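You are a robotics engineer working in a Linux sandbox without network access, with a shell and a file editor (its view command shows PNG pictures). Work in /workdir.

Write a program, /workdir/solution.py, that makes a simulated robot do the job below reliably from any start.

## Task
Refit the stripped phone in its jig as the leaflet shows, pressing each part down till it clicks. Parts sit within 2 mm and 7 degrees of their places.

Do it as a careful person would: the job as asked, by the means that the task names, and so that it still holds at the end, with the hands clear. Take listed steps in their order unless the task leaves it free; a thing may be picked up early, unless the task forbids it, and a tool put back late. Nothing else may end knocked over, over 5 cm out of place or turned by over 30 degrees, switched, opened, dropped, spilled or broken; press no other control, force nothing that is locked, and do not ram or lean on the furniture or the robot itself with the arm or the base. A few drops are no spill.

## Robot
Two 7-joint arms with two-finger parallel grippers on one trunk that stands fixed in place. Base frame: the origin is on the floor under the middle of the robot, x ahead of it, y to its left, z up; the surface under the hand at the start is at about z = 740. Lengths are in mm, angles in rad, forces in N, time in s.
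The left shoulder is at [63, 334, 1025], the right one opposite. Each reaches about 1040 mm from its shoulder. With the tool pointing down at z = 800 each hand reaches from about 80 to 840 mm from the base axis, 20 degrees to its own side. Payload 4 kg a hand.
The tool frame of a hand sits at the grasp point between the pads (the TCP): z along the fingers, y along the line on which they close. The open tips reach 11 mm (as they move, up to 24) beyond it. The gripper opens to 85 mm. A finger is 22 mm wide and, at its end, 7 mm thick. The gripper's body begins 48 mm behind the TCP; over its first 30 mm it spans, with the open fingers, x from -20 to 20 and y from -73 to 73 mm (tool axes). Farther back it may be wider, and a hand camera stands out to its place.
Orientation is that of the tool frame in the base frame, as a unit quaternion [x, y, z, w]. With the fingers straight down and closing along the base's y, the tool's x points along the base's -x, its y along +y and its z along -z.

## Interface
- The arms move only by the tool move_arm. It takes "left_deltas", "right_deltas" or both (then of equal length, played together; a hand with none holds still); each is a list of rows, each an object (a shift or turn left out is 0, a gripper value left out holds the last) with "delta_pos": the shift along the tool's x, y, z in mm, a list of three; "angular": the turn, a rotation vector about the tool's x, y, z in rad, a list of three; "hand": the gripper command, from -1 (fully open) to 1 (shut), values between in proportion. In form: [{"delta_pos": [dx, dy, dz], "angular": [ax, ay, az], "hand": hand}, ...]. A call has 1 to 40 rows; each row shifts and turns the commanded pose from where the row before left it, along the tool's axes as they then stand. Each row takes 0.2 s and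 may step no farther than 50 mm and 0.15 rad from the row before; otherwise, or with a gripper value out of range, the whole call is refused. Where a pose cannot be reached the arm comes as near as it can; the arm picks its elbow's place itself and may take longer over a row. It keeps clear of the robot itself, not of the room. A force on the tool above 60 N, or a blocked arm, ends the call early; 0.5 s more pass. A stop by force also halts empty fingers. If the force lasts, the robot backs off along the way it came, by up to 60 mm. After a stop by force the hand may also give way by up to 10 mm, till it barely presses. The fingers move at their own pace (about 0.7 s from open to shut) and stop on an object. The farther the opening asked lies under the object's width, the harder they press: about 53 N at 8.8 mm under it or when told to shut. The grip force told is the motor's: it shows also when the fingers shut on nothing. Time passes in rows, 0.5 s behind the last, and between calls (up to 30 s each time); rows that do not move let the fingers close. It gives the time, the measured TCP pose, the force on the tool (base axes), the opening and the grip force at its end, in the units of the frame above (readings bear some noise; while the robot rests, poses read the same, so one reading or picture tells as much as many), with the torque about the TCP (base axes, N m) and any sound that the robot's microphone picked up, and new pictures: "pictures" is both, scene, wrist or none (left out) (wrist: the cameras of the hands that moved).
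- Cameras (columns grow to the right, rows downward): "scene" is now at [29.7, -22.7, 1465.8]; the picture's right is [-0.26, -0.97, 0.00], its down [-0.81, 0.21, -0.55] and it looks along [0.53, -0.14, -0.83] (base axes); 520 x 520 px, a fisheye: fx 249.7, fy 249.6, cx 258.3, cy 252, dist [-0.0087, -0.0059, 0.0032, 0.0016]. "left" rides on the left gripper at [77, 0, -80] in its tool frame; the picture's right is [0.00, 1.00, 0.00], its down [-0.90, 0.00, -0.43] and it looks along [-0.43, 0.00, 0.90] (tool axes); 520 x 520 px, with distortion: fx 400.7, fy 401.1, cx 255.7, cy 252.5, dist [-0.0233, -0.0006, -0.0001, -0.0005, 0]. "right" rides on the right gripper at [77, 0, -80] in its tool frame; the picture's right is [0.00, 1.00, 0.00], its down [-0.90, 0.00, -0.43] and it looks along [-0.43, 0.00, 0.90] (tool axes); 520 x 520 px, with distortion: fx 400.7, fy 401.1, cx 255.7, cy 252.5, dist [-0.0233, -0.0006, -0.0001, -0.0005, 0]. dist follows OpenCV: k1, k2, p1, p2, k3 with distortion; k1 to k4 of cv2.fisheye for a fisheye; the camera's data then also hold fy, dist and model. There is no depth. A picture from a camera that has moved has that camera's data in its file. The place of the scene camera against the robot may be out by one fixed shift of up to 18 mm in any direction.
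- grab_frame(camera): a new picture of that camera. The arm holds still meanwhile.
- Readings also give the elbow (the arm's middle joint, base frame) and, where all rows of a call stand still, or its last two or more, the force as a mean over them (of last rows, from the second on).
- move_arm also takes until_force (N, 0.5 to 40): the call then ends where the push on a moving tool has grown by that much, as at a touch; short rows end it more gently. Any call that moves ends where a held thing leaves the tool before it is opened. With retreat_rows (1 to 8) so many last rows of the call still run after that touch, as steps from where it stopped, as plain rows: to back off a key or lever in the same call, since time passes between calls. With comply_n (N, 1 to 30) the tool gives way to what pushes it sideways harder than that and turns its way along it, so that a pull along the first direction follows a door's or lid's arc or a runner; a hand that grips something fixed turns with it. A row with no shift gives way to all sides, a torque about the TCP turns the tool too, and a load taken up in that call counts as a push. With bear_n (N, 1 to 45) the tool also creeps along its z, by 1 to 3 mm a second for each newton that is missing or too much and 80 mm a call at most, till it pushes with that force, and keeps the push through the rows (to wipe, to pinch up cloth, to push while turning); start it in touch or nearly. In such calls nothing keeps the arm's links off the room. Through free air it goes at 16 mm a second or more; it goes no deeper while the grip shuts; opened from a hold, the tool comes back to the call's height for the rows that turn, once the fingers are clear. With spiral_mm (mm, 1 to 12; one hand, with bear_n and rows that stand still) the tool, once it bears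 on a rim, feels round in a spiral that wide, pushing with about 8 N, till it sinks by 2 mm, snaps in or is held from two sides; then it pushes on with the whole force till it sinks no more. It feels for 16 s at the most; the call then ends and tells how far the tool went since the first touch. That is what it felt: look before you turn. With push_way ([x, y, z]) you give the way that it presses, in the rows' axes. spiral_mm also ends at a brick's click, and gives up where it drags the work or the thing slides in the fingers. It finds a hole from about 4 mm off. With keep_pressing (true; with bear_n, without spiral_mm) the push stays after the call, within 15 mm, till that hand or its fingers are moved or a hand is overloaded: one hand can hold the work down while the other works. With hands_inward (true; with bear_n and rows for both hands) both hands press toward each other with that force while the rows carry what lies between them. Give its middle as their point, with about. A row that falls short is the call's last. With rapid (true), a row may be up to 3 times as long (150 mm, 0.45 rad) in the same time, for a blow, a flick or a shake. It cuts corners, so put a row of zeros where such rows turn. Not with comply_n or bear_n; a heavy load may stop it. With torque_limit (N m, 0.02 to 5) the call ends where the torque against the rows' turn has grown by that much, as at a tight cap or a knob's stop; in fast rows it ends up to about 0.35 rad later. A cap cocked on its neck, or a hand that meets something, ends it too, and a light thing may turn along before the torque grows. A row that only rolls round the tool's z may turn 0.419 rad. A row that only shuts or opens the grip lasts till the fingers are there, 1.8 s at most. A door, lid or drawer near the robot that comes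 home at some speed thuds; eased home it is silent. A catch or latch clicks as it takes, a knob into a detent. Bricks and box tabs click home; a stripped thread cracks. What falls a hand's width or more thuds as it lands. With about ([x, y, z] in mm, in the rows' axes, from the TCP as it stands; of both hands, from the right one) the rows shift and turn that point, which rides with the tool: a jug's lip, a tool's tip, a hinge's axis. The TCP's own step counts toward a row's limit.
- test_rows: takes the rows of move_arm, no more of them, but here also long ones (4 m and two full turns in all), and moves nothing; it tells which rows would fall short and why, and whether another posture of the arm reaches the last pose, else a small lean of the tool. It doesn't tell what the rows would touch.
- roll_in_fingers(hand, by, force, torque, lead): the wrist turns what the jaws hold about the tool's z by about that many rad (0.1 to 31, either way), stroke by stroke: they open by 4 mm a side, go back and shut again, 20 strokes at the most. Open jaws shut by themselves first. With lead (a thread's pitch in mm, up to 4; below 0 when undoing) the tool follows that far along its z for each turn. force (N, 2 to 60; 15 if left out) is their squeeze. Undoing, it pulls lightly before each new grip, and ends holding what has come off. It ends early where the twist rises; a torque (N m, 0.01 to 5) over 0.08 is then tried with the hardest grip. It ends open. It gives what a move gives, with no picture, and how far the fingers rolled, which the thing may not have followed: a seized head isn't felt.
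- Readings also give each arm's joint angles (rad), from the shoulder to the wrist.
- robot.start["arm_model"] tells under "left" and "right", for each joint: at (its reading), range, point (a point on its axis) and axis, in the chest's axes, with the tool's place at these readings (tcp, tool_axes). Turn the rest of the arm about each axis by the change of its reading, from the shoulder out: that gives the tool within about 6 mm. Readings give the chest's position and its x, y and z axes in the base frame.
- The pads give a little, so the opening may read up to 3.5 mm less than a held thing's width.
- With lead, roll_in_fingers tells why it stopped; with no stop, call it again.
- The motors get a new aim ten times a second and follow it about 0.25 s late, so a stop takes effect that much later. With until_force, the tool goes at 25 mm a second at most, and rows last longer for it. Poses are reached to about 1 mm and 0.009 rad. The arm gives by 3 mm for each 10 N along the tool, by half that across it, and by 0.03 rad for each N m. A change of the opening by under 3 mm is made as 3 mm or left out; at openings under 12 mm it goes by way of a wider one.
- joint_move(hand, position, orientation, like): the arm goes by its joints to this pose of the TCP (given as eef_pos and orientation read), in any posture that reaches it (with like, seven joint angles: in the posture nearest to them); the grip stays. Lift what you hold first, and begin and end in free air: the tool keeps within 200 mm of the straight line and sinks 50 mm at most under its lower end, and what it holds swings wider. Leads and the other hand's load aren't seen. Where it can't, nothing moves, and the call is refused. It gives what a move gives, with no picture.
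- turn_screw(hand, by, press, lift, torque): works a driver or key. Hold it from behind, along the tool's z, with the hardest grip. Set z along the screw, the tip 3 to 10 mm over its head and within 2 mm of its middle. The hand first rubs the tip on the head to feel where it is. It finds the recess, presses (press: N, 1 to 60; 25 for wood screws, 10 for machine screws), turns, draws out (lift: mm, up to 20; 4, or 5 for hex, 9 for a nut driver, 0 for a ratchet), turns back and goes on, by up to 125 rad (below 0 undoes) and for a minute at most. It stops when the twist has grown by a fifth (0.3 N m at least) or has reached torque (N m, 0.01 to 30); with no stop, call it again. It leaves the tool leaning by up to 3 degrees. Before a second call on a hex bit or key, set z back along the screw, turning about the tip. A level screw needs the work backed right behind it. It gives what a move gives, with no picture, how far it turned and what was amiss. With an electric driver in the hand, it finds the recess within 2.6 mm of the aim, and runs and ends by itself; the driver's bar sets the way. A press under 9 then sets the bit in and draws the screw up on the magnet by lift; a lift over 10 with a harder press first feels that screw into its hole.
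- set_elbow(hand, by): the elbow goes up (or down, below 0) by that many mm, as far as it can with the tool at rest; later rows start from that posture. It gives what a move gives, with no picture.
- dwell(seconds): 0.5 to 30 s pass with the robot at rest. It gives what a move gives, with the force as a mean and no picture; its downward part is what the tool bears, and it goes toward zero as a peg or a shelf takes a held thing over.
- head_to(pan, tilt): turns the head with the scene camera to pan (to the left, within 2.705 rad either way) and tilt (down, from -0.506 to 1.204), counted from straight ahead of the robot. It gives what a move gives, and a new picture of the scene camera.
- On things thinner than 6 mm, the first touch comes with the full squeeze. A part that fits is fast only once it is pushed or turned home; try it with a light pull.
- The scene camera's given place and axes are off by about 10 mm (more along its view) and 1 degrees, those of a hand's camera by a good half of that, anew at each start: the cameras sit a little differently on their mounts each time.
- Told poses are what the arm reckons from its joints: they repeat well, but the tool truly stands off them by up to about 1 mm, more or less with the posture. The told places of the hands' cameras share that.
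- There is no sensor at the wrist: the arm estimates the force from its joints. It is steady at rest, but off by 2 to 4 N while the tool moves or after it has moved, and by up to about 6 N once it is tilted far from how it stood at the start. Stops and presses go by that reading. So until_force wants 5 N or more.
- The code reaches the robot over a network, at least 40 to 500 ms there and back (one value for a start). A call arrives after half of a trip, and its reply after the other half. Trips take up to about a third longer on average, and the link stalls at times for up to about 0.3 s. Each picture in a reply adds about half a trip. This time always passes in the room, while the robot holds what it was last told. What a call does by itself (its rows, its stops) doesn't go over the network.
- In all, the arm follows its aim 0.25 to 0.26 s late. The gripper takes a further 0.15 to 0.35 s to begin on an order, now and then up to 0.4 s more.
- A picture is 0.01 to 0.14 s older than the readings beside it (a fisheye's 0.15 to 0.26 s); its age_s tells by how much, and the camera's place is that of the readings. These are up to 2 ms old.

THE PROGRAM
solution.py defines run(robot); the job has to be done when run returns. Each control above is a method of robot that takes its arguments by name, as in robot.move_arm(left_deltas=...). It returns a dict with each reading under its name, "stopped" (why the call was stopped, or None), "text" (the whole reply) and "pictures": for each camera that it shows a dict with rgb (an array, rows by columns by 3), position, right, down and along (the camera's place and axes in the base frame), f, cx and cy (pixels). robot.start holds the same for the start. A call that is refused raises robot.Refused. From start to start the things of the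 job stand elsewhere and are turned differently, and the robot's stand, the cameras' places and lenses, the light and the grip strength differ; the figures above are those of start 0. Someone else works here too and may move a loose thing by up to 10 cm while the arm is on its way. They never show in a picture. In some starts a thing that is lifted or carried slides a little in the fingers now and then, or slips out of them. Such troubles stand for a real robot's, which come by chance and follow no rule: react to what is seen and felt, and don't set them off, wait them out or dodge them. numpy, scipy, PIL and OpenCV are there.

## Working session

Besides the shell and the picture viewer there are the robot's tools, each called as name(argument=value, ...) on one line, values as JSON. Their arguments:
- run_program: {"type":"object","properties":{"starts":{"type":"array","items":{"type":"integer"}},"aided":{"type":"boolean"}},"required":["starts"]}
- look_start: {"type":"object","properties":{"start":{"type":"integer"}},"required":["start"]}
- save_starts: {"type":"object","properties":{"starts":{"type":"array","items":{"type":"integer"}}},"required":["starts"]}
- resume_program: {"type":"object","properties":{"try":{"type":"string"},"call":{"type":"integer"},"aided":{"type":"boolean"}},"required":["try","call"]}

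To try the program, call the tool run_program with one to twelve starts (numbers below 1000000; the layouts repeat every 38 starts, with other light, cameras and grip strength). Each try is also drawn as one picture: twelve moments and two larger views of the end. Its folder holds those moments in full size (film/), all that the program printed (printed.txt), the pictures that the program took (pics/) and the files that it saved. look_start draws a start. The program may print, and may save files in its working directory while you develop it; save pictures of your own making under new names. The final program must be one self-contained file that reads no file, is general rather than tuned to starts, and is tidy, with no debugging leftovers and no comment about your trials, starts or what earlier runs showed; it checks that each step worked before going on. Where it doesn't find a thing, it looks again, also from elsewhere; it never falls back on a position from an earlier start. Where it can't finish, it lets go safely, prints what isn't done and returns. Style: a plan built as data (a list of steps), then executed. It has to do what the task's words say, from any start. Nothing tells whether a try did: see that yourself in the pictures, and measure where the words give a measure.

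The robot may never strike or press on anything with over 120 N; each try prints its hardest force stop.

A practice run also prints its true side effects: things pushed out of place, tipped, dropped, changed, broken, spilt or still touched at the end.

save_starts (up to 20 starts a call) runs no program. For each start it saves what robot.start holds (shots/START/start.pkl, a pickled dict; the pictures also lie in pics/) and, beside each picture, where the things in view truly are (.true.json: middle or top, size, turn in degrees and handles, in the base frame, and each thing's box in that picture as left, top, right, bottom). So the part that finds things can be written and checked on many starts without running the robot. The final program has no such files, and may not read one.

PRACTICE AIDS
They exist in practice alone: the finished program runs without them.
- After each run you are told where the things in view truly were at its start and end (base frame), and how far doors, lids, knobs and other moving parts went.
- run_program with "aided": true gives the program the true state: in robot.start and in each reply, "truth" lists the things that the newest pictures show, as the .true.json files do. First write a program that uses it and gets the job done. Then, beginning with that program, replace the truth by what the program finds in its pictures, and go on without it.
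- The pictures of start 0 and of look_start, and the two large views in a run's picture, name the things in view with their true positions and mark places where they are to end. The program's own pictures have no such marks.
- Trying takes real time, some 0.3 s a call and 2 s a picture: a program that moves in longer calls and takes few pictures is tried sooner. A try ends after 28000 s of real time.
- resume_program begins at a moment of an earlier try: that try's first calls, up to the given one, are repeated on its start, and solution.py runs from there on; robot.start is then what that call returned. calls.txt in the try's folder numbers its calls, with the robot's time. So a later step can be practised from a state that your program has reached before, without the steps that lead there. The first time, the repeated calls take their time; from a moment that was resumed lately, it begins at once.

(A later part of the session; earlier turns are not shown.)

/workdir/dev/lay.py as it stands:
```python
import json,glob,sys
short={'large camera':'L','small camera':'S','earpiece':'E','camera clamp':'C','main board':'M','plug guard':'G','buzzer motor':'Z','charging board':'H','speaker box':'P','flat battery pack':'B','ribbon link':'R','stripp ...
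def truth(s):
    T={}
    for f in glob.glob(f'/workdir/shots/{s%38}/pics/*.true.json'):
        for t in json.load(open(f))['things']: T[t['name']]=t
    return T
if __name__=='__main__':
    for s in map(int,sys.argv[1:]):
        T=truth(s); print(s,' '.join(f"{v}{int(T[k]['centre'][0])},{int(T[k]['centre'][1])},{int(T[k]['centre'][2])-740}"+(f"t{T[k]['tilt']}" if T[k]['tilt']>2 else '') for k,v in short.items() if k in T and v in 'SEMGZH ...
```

View /workdir/pics/a.png

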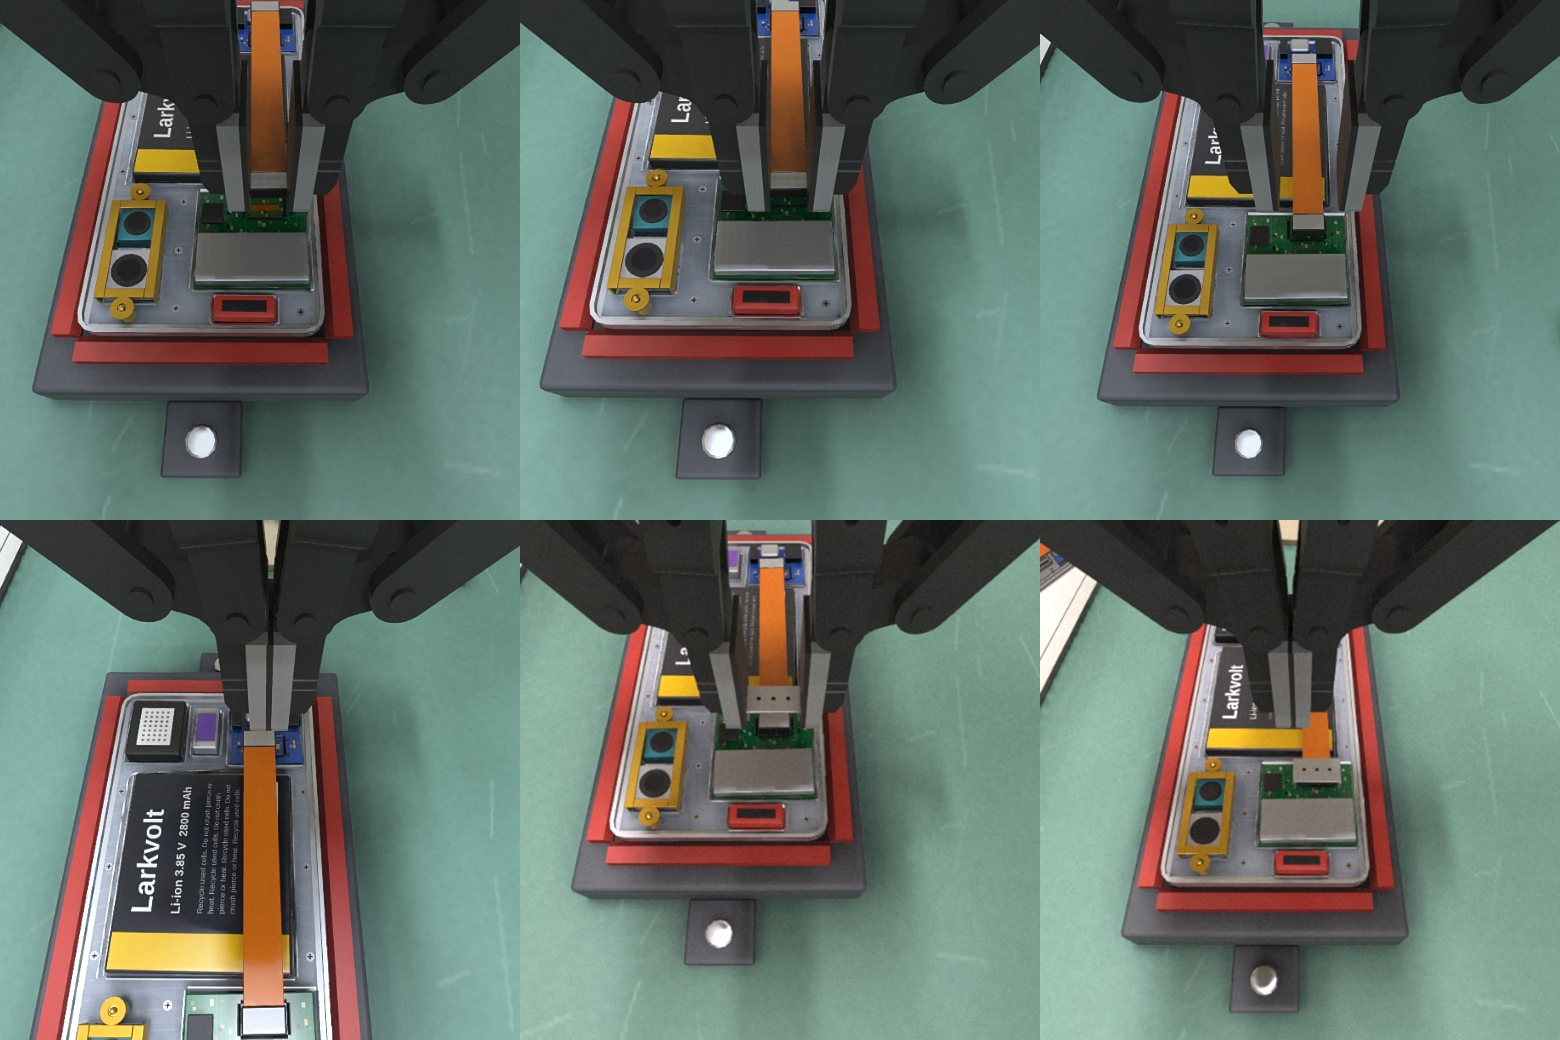

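```bash
cd /workdir
sed -n 1,60p dev/cal.py | head -70; cat dev/c1.py | head -30; python3 - <<'E'
import sys; sys.path.insert(0,'/workdir/dev')
from lay import truth
import numpy as np, math
for s in range(0,38,3):
    T=truth(s); o=[]
    for b,ps in (('grey module board',['large camera','camera clamp']),('beige module board',['speaker box','flat battery pack','ribbon link'])):
        for p in ps:
            if b in T and p in T:
                a=math.radians(T[b]['yaw']); d=np.subtract(T[p]['centre'],T[b]['centre'])
                o.append(f"{p[:5]}({d[0]*math.cos(a)+d[1]*math.sin(a):.0f},{-d[0]*math.sin(a)+d[1]*math.cos(a):.0f},{T[p]['yaw']-T[b]['yaw']:.0f})")
    print(s,*o)
E
```

```text
import numpy as np, cv2, pickle
from scipy.spatial.transform import Rotation as Rot
from scipy.optimize import least_squares
from scipy.sparse import lil_matrix
def camR(p): 
    M=np.c_[p['right'],p['down'],p['along']]; u,s,v=np.linalg.svd(M); return u@v
def pose(p,c=np.zeros(6)):
    R=camR(p); return R@Rot.from_rotvec(c[:3]).as_matrix(), np.array(p['position'])+R@c[3:6]
def proj(p,R,t,X):
    Y=(np.asarray(X,float)-t)@R; x=Y[...,0]/Y[...,2]; y=Y[...,1]/Y[...,2]
    k1,k2,p1,p2,k3=p['dist']; r=x*x+y*y; g=1+r*(k1+r*(k2+r*k3))
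    return np.stack([p['f']*(x*g+2*p1*x*y+p2*(r+2*x*x))+p['cx'], p['fy']*(y*g+p1*(r+2*y*y)+2*p2*x*y)+p['cy']],-1)
def ortho(p,R,t,c,ex,ey,w,h,s):
    u=(np.arange(int(w*s))+.5)/s-w/2; v=h/2-(np.arange(int(h*s))+.5)/s
    X=np.array(c,float)+u[None,:,None]*np.array(ex)+v[:,None,None]*np.array(ey)
    m=proj(p,R,t,X).astype(np.float32)
    return cv2.remap(p['rgb'],m[...,0],m[...,1],cv2.INTER_CUBIC)
import sys;sys.path.insert(0,'dev')
from cal import *; from mont import *
L=[p for p in pickle.load(open('runs/006_start8/log.pkl','rb')) if p['tag'].startswith('ph')]
sift=cv2.SIFT_create(contrastThreshold=0.02)
S=4;F=[]
z0=762
for p in L:
    R,t=pose(p); o=ortho(p,R,t,[626,45,z0],[0,-1,0],[1,0,0],180,100,S)
    k,d=sift.detectAndCompute(cv2.cvtColor(o,cv2.COLOR_RGB2GRAY),None)
    uv=np.array([q.pt for q in k]); X=np.c_[626+50-(uv[:,1]+.25)/S,45+90-(uv[:,0]+.25)/S,np.full(len(uv),z0)]
    F.append((X,d,proj(p,R,t,X),np.array([q.size for q in k])))
ref=7
obs=[];bf=cv2.BFMatcher()
for i,f in enumerate(F):
    if i==ref: continue
    D=np.linalg.norm(F[ref][1][:,None]-f[1][None],axis=2); D[np.linalg.norm(F[ref][0][:,None]-f[0][None],axis=2)>12]=1e9
    j=D.argmin(1); ok=(D.min(1)<220)&(D.min(1)<0.8*np.sort(D,1)[:,1])
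    a=np.where(ok)[0]
    H,m=cv2.findHomography(F[ref][0][a,:2],f[0][j[a],:2],cv2.RANSAC,0.5)
    a=a[m[:,0]>0]; print(i,len(a),end='; ')
    obs+=[(k,i,*f[2][j[k]]) for k in a]
obs=np.array(obs); ids,cnt=np.unique(obs[:,0],return_counts=True); ids=ids[cnt>=3].astype(int)
obs=np.r_[obs[np.isin(obs[:,0],ids)],[(k,ref,*F[ref][2][k]) for k in ids]]
pi=np.searchsorted(ids,obs[:,0]); vi=obs[:,1].astype(int); n=len(L)
def res(x):
    c=x[:6]; dv=x[6:6+6*n].reshape(n,6); X=x[6+6*n:].reshape(-1,3); r=np.zeros((len(obs),2))
    for i,p in enumerate(L):
        R,t=pose(p,c+dv[i]); r[vi==i]=proj(p,R,t,X[pi[vi==i]])-obs[vi==i,2:]
    return np.r_[r.ravel()/0.3,(dv/np.array([.001]*3+[.3]*3)).ravel()]
x0=np.r_[np.zeros(6+6*n),F[ref][0][ids].ravel()]
0 large(61,54,0) camer(-44,-5,0) speak(65,-56,0) flat (-30,18,0) ribbo(-0,85,0)
3 speak(65,-55,0) flat (-29,18,0) ribbo(0,85,0)
6 large(60,55,0) camer(-45,-5,0) speak(66,-54,0) flat (-30,19,0) ribbo(-0,86,0)
9 large(60,55,0) camer(-44,-5,0) speak(66,-54,0) flat (-30,18,0) ribbo(-1,85,0)
12 large(60,55,0) camer(-45,-5,0) speak(64,-56,0) flat (-31,17,0) ribbo(-0,84,0)
15 large(60,55,0) camer(-46,-5,0) speak(65,-54,0) flat (-31,18,0) ribbo(-1,84,0)
18 large(60,56,0) camer(-45,-5,0) speak(65,-55,0) flat (-30,18,0) ribbo(0,85,0)
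21 large(60,54,0) speak(65,-55,0) flat (-30,18,0) ribbo(0,85,0)
24 large(61,55,0) camer(-45,-4,0) speak(65,-55,0) flat (-30,18,0) ribbo(-0,85,0)
27 large(61,55,0) camer(-44,-5,0) speak(65,-54,0) flat (-29,18,0) ribbo(-0,85,0)
30 large(61,55,0) camer(-45,-6,0) speak(66,-55,0) flat (-30,17,0) ribbo(-0,84,0)
33 large(60,54,0) camer(-45,-5,0) flat (-31,18,0) ribbo(0,84,0)
36 large(61,54,0) camer(-45,-5,0) speak(65,-55,0) flat (-30,17,0) ribbo(-1,85,0)
```

```bash
cd /workdir && python3 -c "
import pickle,numpy as np
print(np.load('dev/c8.npy')); x=pickle.load(open('dev/ph8.pkl','rb')); print(type(x), [getattr(a,'shape',a) for a in x] if isinstance(x,(list,tuple)) else x)" | cut -c1-600; cat dev/c4.py | head -20
```

```text
[ 3.03443559e-03  1.03945316e-03  1.83157564e-03 -3.91921133e+00
  2.12340579e+00  4.71227541e+00]
<class 'list'> [({'position': array([545.2,  47.3, 932.6]), 'right': array([ 0.0037,  1.    , -0.0026]), 'down': array([ 0.9045, -0.0023,  0.4266]), 'along': array([ 0.4266, -0.004 , -0.9045]), 'f': 400.7, 'cx': 255.7, 'cy': 252.5, 'fy': 401.1, 'dist': array([-0.0233, -0.0006, -0.0001, -0.0005,  0.    ]), 'model': 'radial', 'age_s': 0.025, 'rgb': array([[[ 86, 107,  88],
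        [ 85, 106,  87],
        [ 86, 107,  87],
        ...,
        [112, 139, 115],
        [111, 138, 114],
        [110, 137, 111]],

       [[ 86, 108,  87],
        [ 86, 109,  88],
        [ 86, 108,  87],
        ...,
        [111, 138, 114],
        [111, 138, 114],
        [111, 137, 113]],

       [[ 85, 108,  87],
        [ 86, 108,  87],
        [ 86, 108,  87],
        ...,
        [111, 139, 114],
        [111, 139, 114],
        [111, 139, 115]],

       ...,

       [[ 20,  21,  15],
        [ 19,  20,  15],
        [ 19,  21,  15],
        ...,
        [ 23,  22,  16],
        [ 24,  23,  16],
        [ 25,  23,  18]],

       [[ 18,  19,  14],
        [ 18,  19,  14],
        [ 19,  20,  15],
        ...,
        [ 24,  23,  17],
        [ 24,  24,  18],
        [ 24,  23,  17]],

       [[ 19,  21,  14],
        [ 18,  19,  13],
        [ 19,  20,  14],
        ...,
        [ 23,  22,  16],
        [ 24,  23,  16],
        [ 23,  22,  16]]], shape=(520, 520, 3), dtype=uint8), 'tcp': array([620.9,  45.3, 852. ]), 'R': array([[-0.99996   ,  0.00399192, -0.00800383],
       [ 0.00400792,  0.99999   , -0.00198396],
       [ 0.00799583, -0.00201596, -0.999966  ]]), 'tag': 'ph0', 'side': 'right', 'truth': [{'name': 'large camera', 'centre': [587.0, 195.0, 755.0], 'size': [15.0, 15.0, 6.0], 'yaw': -103.0, 'tilt': 0, 'foot_top_z': [752.0, 758.0]}, {'name': 'small camera', 'centre': [590.0, 453.0, 743.0], 'size': [12.0, 12.0, 6.0], 'yaw': 88.0, 'tilt': 0, 'foot_top_z': [740.0, 746.0]}, {'name': 'earpiece', 'centre': [635.0, 287.0, 747.0], 'size': [7.0, 18.0, 5.0], 'yaw': -68.0, 'tilt': 0, 'foot_top_z': [745.0, 750.0]}, {'name': 'camera clamp', 'centre': [552.0, 311.0, 755.0], 'size': [47.0, 18.0, 5.0], 'yaw':
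       [ 9.99985349e-01, -4.55523383e-03, -2.92435933e-03],
       [-7.23068400e-04,  4.22987539e-01, -9.06135210e-01]]), array([548.73029155,  43.37815853, 928.99269569])), ({'position': array([525.3,   5.4, 872.4]), 'right': array([-3.9e-03,  1.0e+00, -2.0e-04]), 'down': array([0.7264, 0.0029, 0.6873]), 'along': array([ 0.6873,  0.0025, -0.7264]), 'f': 400.7, 'cx': 255.7, 'cy': 252.5, 'fy': 401.1, 'dist': array([-0.0233, -0.0006, -0.0001, -0.0005,  0.    ]), 'model': 'radial', 'age_s': 0.033, 'rgb': array([[[ 95, 121,  98],
        [ 96, 122,  98],
        [ 96, 121,  97],
        ...,
        [ 93, 115,  94],
        [ 94, 115,  94],
        [ 92, 114,  92]],

       [[ 94, 120,  97],
        [ 96, 122,  98],
        [ 95, 120,  96],
        ...,
        [ 93, 114,  94],
        [ 93, 114,  93],
        [ 94, 115,  94]],

       [[ 96, 122,  98],
        [ 96, 121,  98],
        [ 96, 121,  98],
        ...,
        [ 94, 115,  94],
        [ 95, 116,  95],
        [ 95, 117,  96]],

       ...,

       [[ 20,  22,  16],
        [ 19,  21,  15],
        [ 20,  21,  16],
        ...,
        [ 26,  24,  18],
        [ 28,  26,  20],
        [ 30,  26,  21]],

       [[ 20,  22,  16],
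        [ 20,  22,  15],
        [ 21,  22,  16],
        ...,
        [ 27,  26,  19],
        [ 29,  27,  21],
        [ 29,  26,  21]],

       [[ 19,  21,  15],
        [ 20,  21,  14],
        [ 19,  22,  15],
        ...,
        [ 27,  26,  19],
        [ 29,  27,  20],
        [ 29,  25,  20]]], shape=(520, 520, 3), dtype=uint8), 'tcp': array([622.4,   4.5, 819.7]), 'R': array([[-9.51343550e-01, -3.95008816e-03,  3.08106876e-01],
       [-3.95008816e-03,  9.99992004e-01,  6.23698130e-04],
       [-3.08106876e-01, -6.23698130e-04, -9.51351546e-01]]), 'tag': 'ph0', 'side': 'right', 'truth': [{'name': 'large camera', 'centre': [587.0, 195.0, 755.0], 'size': [15.0, 15.0, 6.0], 'yaw': -103.0, 'tilt': 0, 'foot_top_z': [752.0, 758.0]}, {'name': 'small camera', 'centre': [590.0, 453.0, 743.0], 'size': [12.0, 12.0, 6.0], 'yaw': 88.0, 'tilt': 0, 'foot_top_z': [740.0, 746.0]}, {'name': 'earpiece', 'centre': [635.0, 287.0, 747.0], 'size': [7.0, 18.0, 5.0], 'yaw': -68.0, 'tilt': 0, 'foot_top_z': [745.0, 750.0]}, {'name': 'camera clamp', 'centre': [552.0, 311.0, 755.0], 'size': [47.0, 18.0, 
       [ 0.99999469,  0.00105843,  0.00308115],
       [ 0.00152032,  0.68485078, -0.72868176]]), array([530.21671484,   1.31909821, 870.1221622 ])), ({'position': array([525.4,  85.5, 873.3]), 'right': array([-1.9e-03,  1.0e+00,  2.0e-04]), 'down': array([0.7353, 0.0013, 0.6776]), 'along': array([ 0.6776,  0.0015, -0.7353]), 'f': 400.7, 'cx': 255.7, 'cy': 252.5, 'fy': 401.1, 'dist': array([-0.0233, -0.0006, -0.0001, -0.0005,  0.    ]), 'model': 'radial', 'age_s': 0.03, 'rgb': array([[[106, 131, 108],
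        [105, 132, 109],
        [105, 131, 108],
        ...,
        [105, 128, 105],
        [106, 128, 106],
        [103, 126, 104]],

       [[104, 129, 106],
        [103, 130, 106],
        [103, 130, 107],
        ...,
        [105, 128, 106],
        [105, 128, 106],
        [104, 127, 104]],

       [[103, 129, 106],
        [105, 131, 107],
        [105, 131, 108],
        ...,
        [105, 128, 105],
        [104, 128, 105],
        [103, 127, 104]],

       ...,

       [[ 22,  25,  19],
        [ 22,  24,  18],
        [ 21,  23,  17],
        ...,
        [ 31,  29,  22],
        [ 31,  29,  23],
        [ 31,  29,  23]],

       [[ 22,  24,  18],
        [ 23,  24,  19],
        [ 23,  25,  18],
        ...,
        [ 32,  29,  23],
        [ 33,  30,  24],
        [ 33,  32,  25]],

       [[ 22,  24,  18],
        [ 21,  23,  18],
        [ 22,  23,  18],
        ...,
        [ 32,  29,  24],
        [ 33,  31,  25],
        [ 33,  32,  25]]], shape=(520, 520, 3), dtype=uint8), 'tcp': array([622. ,  84.5, 819.6]), 'R': array([[-9.55610338e-01, -1.97736131e-03,  2.94626836e-01],
       [-1.97736131e-03,  9.99998001e-01,  2.97903777e-04],
       [-2.94626836e-01, -2.97903777e-04, -9.55612337e-01]]), 'tag': 'ph0', 'side': 'right', 'truth': [{'name': 'large camera', 'centre': [587.0, 195.0, 755.0], 'size': [15.0, 15.0, 6.0], 'yaw': -103.0, 'tilt': 0, 'foot_top_z': [752.0, 758.0]}, {'name': 'small camera', 'centre': [590.0, 453.0, 743.0], 'size': [12.0, 12.0, 6.0], 'yaw': 88.0, 'tilt': 0, 'foot_top_z': [740.0, 746.0]}, {'name': 'earpiece', 'centre': [635.0, 287.0, 747.0], 'size': [7.0, 18.0, 5.0], 'yaw': -68.0, 'tilt': 0, 'foot_top_z': [745.0, 750.0]}, {'name': 'camera clamp', 'centre': [552.0, 311.0, 755.0], 'size': [47.0, 18.0, 
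       [ 9.99996874e-01, -7.65791486e-04,  2.38035015e-03],
       [ 2.27264973e-03,  6.75370016e-01, -7.37475543e-01]]), array([530.14127883,  81.60285375, 871.1516819 ])), ({'position': array([589. ,   1.5, 885.7]), 'right': array([0.0018, 1.    , 0.0055]), 'down': array([ 0.9589, -0.0033,  0.2838]), 'along': array([ 0.2838,  0.0048, -0.9589]), 'f': 400.7, 'cx': 255.7, 'cy': 252.5, 'fy': 401.1, 'dist': array([-0.0233, -0.0006, -0.0001, -0.0005,  0.    ]), 'model': 'radial', 'age_s': 0.04, 'rgb': array([[[ 84, 108,  87],
        [ 85, 108,  87],
        [ 85, 108,  86],
        ...,
        [ 94, 117,  96],
        [ 93, 117,  97],
        [ 92, 116,  96]],

       [[ 82, 106,  86],
        [ 84, 107,  86],
        [ 84, 107,  86],
        ...,
        [ 94, 117,  97],
        [ 94, 117,  97],
        [ 92, 116,  96]],

       [[ 83, 106,  85],
        [ 84, 107,  86],
        [ 85, 108,  87],
        ...,
        [ 94, 117,  97],
        [ 93, 117,  97],
        [ 91, 116,  94]],

       ...,

       [[ 20,  20,  15],
        [ 20,  20,  15],
        [ 19,  19,  14],
        ...,
        [ 21,  20,  16],
        [ 21,  19,  15],
        [ 20,  19,  15]],

       [[ 19,  19,  14],
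        [ 20,  20,  15],
        [ 19,  19,  14],
        ...,
        [ 21,  19,  14],
        [ 20,  19,  14],
        [ 20,  18,  14]],

       [[ 17,  17,  13],
        [ 19,  19,  15],
        [ 19,  19,  15],
        ...,
        [ 21,  20,  16],
        [ 19,  18,  14],
        [ 19,  17,  12]]], shape=(520, 520, 3), dtype=uint8), 'tcp': array([6.518e+02, 6.000e-01, 7.946e+02]), 'R': array([[-9.87521319e-01,  6.31831933e-04, -1.57484109e-01],
       [-6.31831933e-04,  9.99968009e-01,  7.97387895e-03],
       [ 1.57484109e-01,  7.97387895e-03, -9.87489328e-01]]), 'tag': 'ph0', 'side': 'right', 'truth': [{'name': 'large camera', 'centre': [587.0, 195.0, 755.0], 'size': [15.0, 15.0, 6.0], 'yaw': -103.0, 'tilt': 0, 'foot_top_z': [752.0, 758.0]}, {'name': 'small camera', 'centre': [590.0, 453.0, 743.0], 'size': [12.0, 12.0, 6.0], 'yaw': 88.0, 'tilt': 0, 'foot_top_z': [740.0, 746.0]}, {'name': 'earpiece', 'centre': [635.0, 287.0, 747.0], 'size': [7.0, 18.0, 5.0], 'yaw': -68.0, 'tilt': 0, 'foot_top_z': [745.0, 750.0]}, {'name': 'camera clamp', 'centre': [552.0, 311.0, 755.0], 'size': [47.0, 18.0, 
       [ 0.99996963, -0.00500153,  0.00597767],
       [ 0.00714105,  0.28061592, -0.95979358]]), array([592.19802285,  -2.30703062, 881.64777627])), ({'position': array([584.9,  47. , 879.5]), 'right': array([-0.0013,  0.9999, -0.0121]), 'down': array([0.941 , 0.0053, 0.3384]), 'along': array([ 0.3384, -0.011 , -0.941 ]), 'f': 400.7, 'cx': 255.7, 'cy': 252.5, 'fy': 401.1, 'dist': array([-0.0233, -0.0006, -0.0001, -0.0005,  0.    ]), 'model': 'radial', 'age_s': 0.026, 'rgb': array([[[ 81, 102,  82],
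        [ 80, 103,  83],
        [ 80, 102,  83],
        ...,
        [ 94, 117,  97],
        [ 95, 119,  98],
        [ 95, 118,  97]],

       [[ 80, 101,  82],
        [ 79, 101,  82],
        [ 79, 101,  82],
        ...,
        [ 96, 119,  98],
        [ 96, 119,  98],
        [ 96, 119,  98]],

       [[ 79, 100,  81],
        [ 79, 100,  81],
        [ 79, 100,  82],
        ...,
        [ 96, 118,  98],
        [ 95, 118,  97],
        [ 94, 116,  96]],

       ...,

       [[ 20,  19,  15],
        [ 19,  20,  15],
        [ 19,  19,  14],
        ...,
        [ 21,  21,  16],
        [ 22,  22,  17],
        [ 22,  21,  16]],

       [[ 20,  20,  15],
        [ 19,  19,  14],
        [ 19,  19,  14],
        ...,
        [ 21,  21,  16],
        [ 22,  22,  16],
        [ 21,  20,  15]],

       [[ 19,  19,  14],
        [ 19,  19,  14],
        [ 18,  19,  14],
        ...,
        [ 20,  20,  15],
        [ 21,  19,  15],
        [ 22,  20,  15]]], shape=(520, 520, 3), dtype=uint8), 'tcp': array([652.4,  45. , 792.3]), 'R': array([[-0.99479932, -0.00260833, -0.10182094],
       [-0.00138511,  0.99992605, -0.01208228],
       [ 0.10184492, -0.01187841, -0.99472937]]), 'tag': 'ph0', 'side': 'right', 'truth': [{'name': 'large camera', 'centre': [587.0, 195.0, 755.0], 'size': [15.0, 15.0, 6.0], 'yaw': -103.0, 'tilt': 0, 'foot_top_z': [752.0, 758.0]}, {'name': 'small camera', 'centre': [590.0, 453.0, 743.0], 'size': [12.0, 12.0, 6.0], 'yaw': 88.0, 'tilt': 0, 'foot_top_z': [740.0, 746.0]}, {'name': 'earpiece', 'centre': [635.0, 287.0, 747.0], 'size': [7.0, 18.0, 5.0], 'yaw': -68.0, 'tilt': 0, 'foot_top_z': [745.0, 750.0]}, {'name': 'camera clamp', 'centre': [552.0, 311.0, 755.0], 'size': [47.0, 18.0, 5.0], 'yaw':
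       [ 9.99944113e-01,  3.28189885e-03, -1.00499122e-02],
       [-1.05685525e-02,  3.35300117e-01, -9.42052088e-01]]), array([588.35272464,  42.99175119, 875.85995887])), ({'position': array([573.1,  91.1, 875.3]), 'right': array([-2.e-04,  1.e+00,  7.e-04]), 'down': array([ 8.993e-01, -1.000e-04,  4.373e-01]), 'along': array([ 4.373e-01,  7.000e-04, -8.993e-01]), 'f': 400.7, 'cx': 255.7, 'cy': 252.5, 'fy': 401.1, 'dist': array([-0.0233, -0.0006, -0.0001, -0.0005,  0.    ]), 'model': 'radial', 'age_s': 0.028, 'rgb': array([[[ 72,  90,  72],
        [ 72,  89,  72],
        [ 72,  90,  73],
        ...,
        [ 97, 120, 100],
        [ 96, 119,  98],
        [ 94, 118,  97]],

       [[ 71,  89,  71],
        [ 72,  92,  74],
        [ 71,  90,  72],
        ...,
        [ 96, 121, 100],
        [ 96, 120,  99],
        [ 96, 120,  99]],

       [[ 72,  91,  74],
        [ 73,  91,  74],
        [ 73,  91,  74],
        ...,
        [ 95, 120,  99],
        [ 95, 118,  97],
        [ 94, 117,  97]],

       ...,

       [[ 19,  20,  15],
        [ 18,  19,  13],
        [ 17,  18,  13],
        ...,
        [ 23,  22,  16],
        [ 22,  22,  15],
        [ 22,  21,  15]],

       [[ 18,  19,  14],
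        [ 17,  18,  13],
        [ 17,  17,  13],
        ...,
        [ 23,  22,  16],
        [ 22,  21,  15],
        [ 21,  21,  14]],

       [[ 19,  20,  15],
        [ 18,  19,  14],
        [ 18,  18,  14],
        ...,
        [ 23,  22,  16],
        [ 22,  21,  16],
        [ 23,  22,  16]]], shape=(520, 520, 3), dtype=uint8), 'tcp': array([650.4,  89.2, 795.2]), 'R': array([[-9.99982e-01,  5.99994e-06,  5.99994e-03],
       [-5.99994e-06,  9.99998e-01, -1.99998e-03],
       [-5.99994e-03, -1.99998e-03, -9.99980e-01]]), 'tag': 'ph0', 'side': 'right', 'truth': [{'name': 'large camera', 'centre': [587.0, 195.0, 755.0], 'size': [15.0, 15.0, 6.0], 'yaw': -103.0, 'tilt': 0, 'foot_top_z': [752.0, 758.0]}, {'name': 'small camera', 'centre': [590.0, 453.0, 743.0], 'size': [12.0, 12.0, 6.0], 'yaw': 88.0, 'tilt': 0, 'foot_top_z': [740.0, 746.0]}, {'name': 'earpiece', 'centre': [635.0, 287.0, 747.0], 'size': [7.0, 18.0, 5.0], 'yaw': -68.0, 'tilt': 0, 'foot_top_z': [745.0, 750.0]}, {'name': 'camera clamp', 'centre': [552.0, 311.0, 755.0], 'size': [47.0, 18.0, 5.0], 'ya
       [ 9.99997048e-01, -1.85454945e-03,  1.56977916e-03],
       [ 2.22005796e-03,  4.34862938e-01, -9.00493918e-01]]), array([577.24702027,  87.01789976, 872.05834268])), ({'position': array([571.9, 103. , 922.7]), 'right': array([0.7211, 0.6927, 0.005 ]), 'down': array([ 0.6239, -0.6527,  0.4297]), 'along': array([ 0.301 , -0.3068, -0.903 ]), 'f': 400.7, 'cx': 255.7, 'cy': 252.5, 'fy': 401.1, 'dist': array([-0.0233, -0.0006, -0.0001, -0.0005,  0.    ]), 'model': 'radial', 'age_s': 0.029, 'rgb': array([[[ 93, 117,  95],
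        [ 91, 115,  94],
        [ 90, 114,  93],
        ...,
        [ 91, 114,  94],
        [ 93, 115,  95],
        [ 98, 120, 100]],

       [[ 91, 115,  93],
        [ 90, 114,  93],
        [ 90, 114,  92],
        ...,
        [ 94, 117,  96],
        [ 97, 120,  99],
        [101, 122, 101]],

       [[ 91, 115,  93],
        [ 90, 114,  92],
        [ 89, 113,  92],
        ...,
        [ 97, 120,  99],
        [100, 122, 101],
        [ 99, 122, 100]],

       ...,

       [[ 16,  19,  14],
        [ 18,  20,  15],
        [ 18,  20,  16],
        ...,
        [ 20,  20,  14],
        [ 18,  18,  12],
        [ 18,  20,  13]],

       [[ 16,  19,  15],
        [ 18,  19,  15],
        [ 18,  20,  16],
        ...,
        [ 19,  20,  14],
        [ 18,  19,  13],
< truncated lines 355-937 >
...: [740.0, 746.0]}, {'name': 'earpiece', 'centre': [635.0, 287.0, 747.0], 'size': [7.0, 18.0, 5.0], 'yaw': -68.0, 'tilt': 0, 'foot_top_z': [745.0, 750.0]}, {'name': 'camera clamp', 'centre': [552.0, 311.0, 755.0], 'size': [47.0, 18.0, 5.0], 'y
       [-0.99998243,  0.00158555, -0.00571235],
       [ 0.00576556,  0.03587489, -0.99933966]]), array([629.24913806,  96.05688476, 887.99532851])), ({'position': array([682.1,  91.6, 880.1]), 'right': array([ 0.006 , -1.    , -0.0021]), 'down': array([-0.9045, -0.0063,  0.4264]), 'along': array([-4.264e-01, -7.000e-04, -9.045e-01]), 'f': 400.7, 'cx': 255.7, 'cy': 252.5, 'fy': 401.1, 'dist': array([-0.0233, -0.0006, -0.0001, -0.0005,  0.    ]), 'model': 'radial', 'age_s': 0.024, 'rgb': array([[[115, 144, 120],
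        [114, 142, 118],
        [114, 143, 118],
        ...,
        [ 99, 125, 103],
        [100, 127, 103],
        [101, 129, 104]],

       [[116, 145, 120],
        [116, 145, 119],
        [115, 144, 118],
        ...,
        [ 99, 125, 103],
        [100, 126, 104],
        [100, 126, 104]],

       [[116, 143, 118],
        [117, 145, 120],
        [115, 144, 119],
        ...,
        [ 99, 125, 102],
        [ 99, 125, 102],
        [100, 126, 103]],

       ...,

       [[ 27,  28,  22],
        [ 28,  28,  23],
        [ 28,  28,  22],
        ...,
        [ 25,  26,  21],
        [ 25,  25,  22],
        [ 26,  27,  22]],

       [[ 27,  28,  22],
        [ 27,  27,  21],
        [ 27,  28,  22],
        ...,
        [ 25,  26,  21],
        [ 25,  25,  22],
        [ 25,  26,  22]],

       [[ 26,  27,  21],
        [ 27,  27,  21],
        [ 28,  29,  22],
        ...,
        [ 24,  25,  20],
        [ 25,  25,  21],
        [ 23,  24,  19]]], shape=(520, 520, 3), dtype=uint8), 'tcp': array([604.8,  89.9, 800.3]), 'R': array([[ 0.999966  ,  0.00800186,  0.00199196],
       [ 0.00799786, -0.999966  ,  0.00200796],
       [ 0.00200796, -0.00199196, -0.999996  ]]), 'tag': 'ph-3.14', 'side': 'right', 'truth': [{'name': 'large camera', 'centre': [587.0, 195.0, 755.0], 'size': [15.0, 15.0, 6.0], 'yaw': -103.0, 'tilt': 0, 'foot_top_z': [752.0, 758.0]}, {'name': 'small camera', 'centre': [590.0, 453.0, 743.0], 'size': [12.0, 12.0, 6.0], 'yaw': 88.0, 'tilt': 0, 'foot_top_z': [740.0, 746.0]}, {'name': 'earpiece', 'centre': [635.0, 287.0, 747.0], 'size': [7.0, 18.0, 5.0], 'yaw': -68.0, 'tilt': 0, 'foot_top_z': [745.0, 750.0]}, {'name': 'camera clamp', 'centre': [552.0, 311.0, 755.0], 'size': [47.0, 18.0, 5.0], 'y
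       [-9.99985461e-01, -4.97278905e-03, -2.08537576e-03],
       [-2.17453702e-04,  4.23602239e-01, -9.05848274e-01]]), array([678.24682419,  95.29471599, 876.8730589 ])), ({'position': array([681.9,   1.3, 878.9]), 'right': array([-4.4e-03, -1.0e+00,  8.0e-04]), 'down': array([-0.9032,  0.0043,  0.4291]), 'along': array([-0.4291,  0.0012, -0.9033]), 'f': 400.7, 'cx': 255.7, 'cy': 252.5, 'fy': 401.1, 'dist': array([-0.0233, -0.0006, -0.0001, -0.0005,  0.    ]), 'model': 'radial', 'age_s': 0.027, 'rgb': array([[[126, 156, 130],
        [124, 154, 128],
        [124, 153, 127],
        ...,
        [111, 140, 115],
        [109, 139, 112],
        [108, 137, 112]],

       [[126, 155, 129],
        [125, 155, 128],
        [125, 154, 128],
        ...,
        [111, 140, 115],
        [110, 140, 114],
        [108, 137, 112]],

       [[125, 155, 128],
        [125, 154, 128],
        [124, 153, 128],
        ...,
        [110, 139, 114],
        [108, 138, 112],
        [108, 138, 111]],

       ...,

       [[ 31,  29,  22],
        [ 31,  29,  24],
        [ 32,  31,  24],
        ...,
        [ 26,  26,  22],
        [ 24,  25,  20],
        [ 24,  24,  19]],

       [[ 32,  30,  24],
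        [ 32,  30,  25],
        [ 32,  30,  24],
        ...,
        [ 26,  27,  22],
        [ 25,  26,  22],
        [ 26,  25,  21]],

       [[ 31,  31,  25],
        [ 32,  32,  25],
        [ 33,  31,  24],
        ...,
        [ 28,  29,  24],
        [ 26,  27,  22],
        [ 27,  26,  22]]], shape=(520, 520, 3), dtype=uint8), 'tcp': array([604.7,  -0. , 799. ]), 'R': array([[ 9.99992e-01, -3.99998e-03, -3.99998e-06],
       [-3.99998e-03, -9.99990e-01, -1.99999e-03],
       [ 3.99998e-06,  1.99999e-03, -9.99998e-01]]), 'tag': 'ph-3.14', 'side': 'right', 'truth': [{'name': 'large camera', 'centre': [587.0, 195.0, 755.0], 'size': [15.0, 15.0, 6.0], 'yaw': -103.0, 'tilt': 0, 'foot_top_z': [752.0, 758.0]}, {'name': 'small camera', 'centre': [590.0, 453.0, 743.0], 'size': [12.0, 12.0, 6.0], 'yaw': 88.0, 'tilt': 0, 'foot_top_z': [740.0, 746.0]}, {'name': 'earpiece', 'centre': [635.0, 287.0, 747.0], 'size': [7.0, 18.0, 5.0], 'yaw': -68.0, 'tilt': 0, 'foot_top_z': [745.0, 750.0]}, {'name': 'camera clamp', 'centre': [552.0, 311.0, 755.0], 'size': [47.0, 18.0, 5.0],
       [-9.99981297e-01,  6.11239792e-03,  2.10659465e-04],
       [ 2.41513596e-03,  4.26289310e-01, -9.04583656e-01]]), array([678.00299353,   5.27315719, 875.55002622])), ({'position': array([677. , -12.5, 924.3]), 'right': array([-0.7576, -0.6528, -0.0043]), 'down': array([-0.5899,  0.6818,  0.4326]), 'along': array([-0.2794,  0.3303, -0.9016]), 'f': 400.7, 'cx': 255.7, 'cy': 252.5, 'fy': 401.1, 'dist': array([-0.0233, -0.0006, -0.0001, -0.0005,  0.    ]), 'model': 'radial', 'age_s': 0.03, 'rgb': array([[[106, 133, 109],
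        [109, 138, 113],
        [108, 137, 112],
        ...,
        [ 92, 115,  94],
        [ 92, 116,  93],
        [ 91, 115,  93]],

       [[106, 133, 109],
        [108, 136, 112],
        [108, 137, 112],
        ...,
        [ 91, 114,  93],
        [ 91, 114,  92],
        [ 91, 116,  93]],

       [[106, 134, 110],
        [107, 135, 110],
        [108, 136, 111],
        ...,
        [ 92, 114,  92],
        [ 90, 113,  91],
        [ 89, 113,  91]],

       ...,

       [[ 28,  25,  20],
        [ 28,  26,  20],
        [ 29,  27,  21],
        ...,
        [ 30,  30,  24],
        [ 29,  29,  24],
        [ 29,  28,  24]],

       [[ 28,  26,  21],
        [ 29,  26,  21],
        [ 29,  26,  21],
        ...,
        [ 30,  30,  24],
        [ 30,  29,  24],
        [ 30,  29,  24]],

       [[ 28,  25,  20],
        [ 27,  25,  20],
        [ 28,  26,  21],
        ...,
        [ 29,  27,  22],
        [ 29,  29,  23],
        [ 29,  28,  22]]], shape=(520, 520, 3), dtype=uint8), 'tcp': array([626.3,  44.8, 844.9]), 'R': array([[ 6.53658107e-01, -7.56789968e-01, -1.54101399e-04],
       [-7.56781963e-01, -6.53652103e-01,  4.47094188e-03],
       [-3.48429266e-03, -2.80584625e-03, -9.99989993e-01]]), 'tag': 'ph-4.0', 'side': 'right', 'truth': [{'name': 'large camera', 'centre': [587.0, 195.0, 755.0], 'size': [15.0, 15.0, 6.0], 'yaw': -103.0, 'tilt': 0, 'foot_top_z': [752.0, 758.0]}, {'name': 'small camera', 'centre': [590.0, 453.0, 743.0], 'size': [12.0, 12.0, 6.0], 'yaw': 88.0, 'tilt': 0, 'foot_top_z': [740.0, 746.0]}, {'name': 'earpiece', 'centre': [635.0, 287.0, 747.0], 'size': [7.0, 18.0, 5.0], 'yaw': -68.0, 'tilt': 0, 'foot_top_z': [745.0, 750.0]}, {'name': 'camera clamp', 'centre': [552.0, 311.0, 755.0], 'size': [47.0, 18.
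       [-0.65201279,  0.68380811,  0.3275451 ],
       [-0.00224825,  0.43025347, -0.90270532]]), array([677.12538525,  -6.91362244, 921.07550051])), ({'position': array([627.4, -35.4, 932.2]), 'right': array([-0.9999, -0.0166, -0.0031]), 'down': array([-0.0163,  0.9032,  0.4289]), 'along': array([-0.0044,  0.4289, -0.9034]), 'f': 400.7, 'cx': 255.7, 'cy': 252.5, 'fy': 401.1, 'dist': array([-0.0233, -0.0006, -0.0001, -0.0005,  0.    ]), 'model': 'radial', 'age_s': 0.027, 'rgb': array([[[118, 150, 122],
        [118, 150, 121],
        [118, 150, 121],
        ...,
        [ 86, 109,  87],
        [ 86, 108,  87],
        [ 85, 107,  88]],

       [[117, 148, 121],
        [118, 149, 121],
        [119, 150, 122],
        ...,
        [ 88, 111,  89],
        [ 87, 110,  88],
        [ 85, 108,  87]],

       [[118, 150, 122],
        [118, 150, 122],
        [118, 150, 122],
        ...,
        [ 87, 110,  88],
        [ 86, 109,  88],
        [ 85, 108,  88]],

       ...,

       [[ 28,  27,  20],
        [ 27,  26,  19],
        [ 27,  26,  18],
        ...,
        [ 30,  29,  23],
        [ 29,  29,  23],
        [ 29,  29,  22]],

       [[ 28,  27,  20],
        [ 28,  27,  19],
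        [ 27,  27,  19],
        ...,
        [ 30,  29,  24],
        [ 29,  28,  23],
        [ 29,  28,  22]],

       [[ 27,  26,  19],
        [ 27,  26,  19],
        [ 27,  26,  19],
        ...,
        [ 29,  28,  23],
        [ 28,  27,  21],
        [ 30,  28,  23]]], shape=(520, 520, 3), dtype=uint8), 'tcp': array([626.1,  39.6, 852.5]), 'R': array([[ 0.01697089, -0.99985497,  0.00142633],
       [-0.99985497, -0.01697289, -0.00140232],
       [ 0.00142633, -0.00140232, -0.999998  ]]), 'tag': 'ph-4.7', 'side': 'right', 'truth': [{'name': 'large camera', 'centre': [587.0, 195.0, 755.0], 'size': [15.0, 15.0, 6.0], 'yaw': -103.0, 'tilt': 0, 'foot_top_z': [752.0, 758.0]}, {'name': 'small camera', 'centre': [590.0, 453.0, 743.0], 'size': [12.0, 12.0, 6.0], 'yaw': 88.0, 'tilt': 0, 'foot_top_z': [740.0, 746.0]}, {'name': 'earpiece', 'centre': [635.0, 287.0, 747.0], 'size': [7.0, 18.0, 5.0], 'yaw': -68.0, 'tilt': 0, 'foot_top_z': [745.0, 750.0]}, {'name': 'camera clamp', 'centre': [552.0, 311.0, 755.0], 'size': [47.0, 18.0, 5.0], 'ya
       [-0.01549171,  0.90437921,  0.42644842],
       [-0.00129207,  0.42648113, -0.90449553]]), array([631.2633506 , -31.22989951, 928.93462716])), ({'position': array([626.1,  31.2, 878.6]), 'right': array([-1.    , -0.0091,  0.0015]), 'down': array([-0.0076,  0.903 ,  0.4295]), 'along': array([-0.0053,  0.4295, -0.903 ]), 'f': 400.7, 'cx': 255.7, 'cy': 252.5, 'fy': 401.1, 'dist': array([-0.0233, -0.0006, -0.0001, -0.0005,  0.    ]), 'model': 'radial', 'age_s': 0.023, 'rgb': array([[[103, 131, 107],
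        [105, 133, 108],
        [105, 132, 107],
        ...,
        [ 73,  91,  73],
        [ 73,  91,  74],
        [ 75,  93,  76]],

       [[104, 132, 107],
        [105, 132, 108],
        [103, 130, 106],
        ...,
        [ 74,  92,  74],
        [ 75,  93,  75],
        [ 76,  94,  76]],

       [[105, 133, 108],
        [106, 133, 108],
        [105, 132, 107],
        ...,
        [ 74,  93,  75],
        [ 75,  94,  76],
        [ 76,  95,  76]],

       ...,

       [[ 23,  23,  16],
        [ 23,  23,  17],
        [ 24,  24,  18],
        ...,
        [ 22,  23,  19],
        [ 21,  22,  18],
        [ 21,  23,  18]],

       [[ 23,  23,  16],
        [ 22,  22,  16],
        [ 23,  23,  17],
        ...,
        [ 21,  23,  19],
        [ 22,  23,  19],
        [ 21,  23,  17]],

       [[ 24,  23,  18],
        [ 22,  23,  17],
        [ 22,  23,  18],
        ...,
        [ 23,  24,  20],
        [ 22,  23,  19],
        [ 21,  22,  17]]], shape=(520, 520, 3), dtype=uint8), 'tcp': array([625.3, 106.7, 799.5]), 'R': array([[ 0.0084874 , -0.99996299, -0.0014084 ],
       [-0.99996299, -0.0084854 , -0.0014204 ],
       [ 0.0014084 ,  0.0014204 , -0.999998  ]]), 'tag': 'ph-4.7', 'side': 'right', 'truth': [{'name': 'large camera', 'centre': [587.0, 195.0, 755.0], 'size': [15.0, 15.0, 6.0], 'yaw': -103.0, 'tilt': 0, 'foot_top_z': [752.0, 758.0]}, {'name': 'small camera', 'centre': [590.0, 453.0, 743.0], 'size': [12.0, 12.0, 6.0], 'yaw': 88.0, 'tilt': 0, 'foot_top_z': [740.0, 746.0]}, {'name': 'earpiece', 'centre': [635.0, 287.0, 747.0], 'size': [7.0, 18.0, 5.0], 'yaw': -68.0, 'tilt': 0, 'foot_top_z': [745.0, 750.0]}, {'name': 'camera clamp', 'centre': [552.0, 311.0, 755.0], 'size': [47.0, 18.0, 5.0], 'ya
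       [-0.00866296,  0.90416417,  0.42709731],
       [ 0.00295157,  0.4271346 , -0.90418324]]), array([630.07808675,  35.43771039, 875.445982  ])), ({'position': array([626.7, -49.8, 878.7]), 'right': array([-1.0e+00, -8.7e-03,  2.0e-04]), 'down': array([-0.0078,  0.9018,  0.4322]), 'along': array([-0.0039,  0.4321, -0.9018]), 'f': 400.7, 'cx': 255.7, 'cy': 252.5, 'fy': 401.1, 'dist': array([-0.0233, -0.0006, -0.0001, -0.0005,  0.    ]), 'model': 'radial', 'age_s': 0.031, 'rgb': array([[[107, 135, 111],
        [107, 134, 110],
        [108, 135, 111],
        ...,
        [ 85, 105,  85],
        [ 85, 106,  86],
        [ 84, 104,  85]],

       [[107, 136, 112],
        [108, 135, 110],
        [108, 136, 111],
        ...,
        [ 84, 105,  85],
        [ 85, 105,  85],
        [ 83, 103,  83]],

       [[109, 136, 112],
        [108, 135, 111],
        [108, 136, 111],
        ...,
        [ 84, 104,  85],
        [ 82, 104,  83],
        [ 82, 104,  83]],

       ...,

       [[ 23,  23,  17],
        [ 23,  23,  17],
        [ 23,  22,  16],
        ...,
        [ 24,  23,  18],
        [ 24,  23,  19],
        [ 23,  23,  19]],

       [[ 23,  23,  16],
        [ 24,  23,  17],
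        [ 24,  23,  16],
        ...,
        [ 23,  23,  18],
        [ 24,  23,  19],
        [ 24,  24,  19]],

       [[ 24,  24,  16],
        [ 24,  23,  16],
        [ 24,  23,  16],
        ...,
        [ 22,  23,  18],
        [ 23,  23,  18],
        [ 23,  23,  18]]], shape=(520, 520, 3), dtype=uint8), 'tcp': array([625.8,  25.6, 799.7]), 'R': array([[ 8.48639316e-03, -9.99963990e-01, -1.20033850e-05],
       [-9.99959989e-01, -8.48639316e-03,  2.82879772e-03],
       [-2.82879772e-03, -1.20033850e-05, -9.99995999e-01]]), 'tag': 'ph-4.7', 'side': 'right', 'truth': [{'name': 'large camera', 'centre': [587.0, 195.0, 755.0], 'size': [15.0, 15.0, 6.0], 'yaw': -103.0, 'tilt': 0, 'foot_top_z': [752.0, 758.0]}, {'name': 'small camera', 'centre': [590.0, 453.0, 743.0], 'size': [12.0, 12.0, 6.0], 'yaw': 88.0, 'tilt': 0, 'foot_top_z': [740.0, 746.0]}, {'name': 'earpiece', 'centre': [635.0, 287.0, 747.0], 'size': [7.0, 18.0, 5.0], 'yaw': -68.0, 'tilt': 0, 'foot_top_z': [745.0, 750.0]}, {'name': 'camera clamp', 'centre': [552.0, 311.0, 755.0], 'size': [47.0, 18.
       [-0.00705528,  0.90308591,  0.42940198],
       [ 0.00172268,  0.42942301, -0.90310183]]), array([630.69280538, -45.79891566, 875.43985074]))]
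import sys;sys.path.insert(0,'dev')
from cal import *; from mont import *
c=np.load('dev/c8.npy')
L=pickle.load(open('runs/006_start8/log.pkl','rb'))
H=[p for p in L if p['tag'].startswith('hand')]
op=[85.1,68.1,51.3,34,21.2,13.1,8.5,5.3,0,20.7,85.1]
def tip(w): return 11+np.sqrt(57.5**2-(37-(85-w)/2)**2)-44
out=[]
for k in (0,2,4,8):
    p=H[k]; w=op[k]; R,t=pose(p,c); S=4
    im=cv2.resize(((p['rgb']/255.)**.6*255).astype(np.uint8),None,fx=S,fy=S,interpolation=cv2.INTER_CUBIC)
    for sg in(-1,1):
        for x in(-11,11):
            for y in(w/2,w/2+7):
                for z in(tip(w),tip(w)-37.5):
                    u=proj(p,R,t,p['tcp']+p['R']@[x,sg*y,z]); cv2.circle(im,tuple(((u+.5)*S).astype(int)),3,(255,0,0),-1)
    x0=int(proj(p,R,t,p['tcp']+p['R']@[0,w/2,10])[0]*S)
    out.append(im[270*S:490*S,max(0,x0-200):x0+260])
mont(out,4,'/tmp/a.png')
L=pickle.load(open('runs/008_start23/log.pkl','rb'))
```

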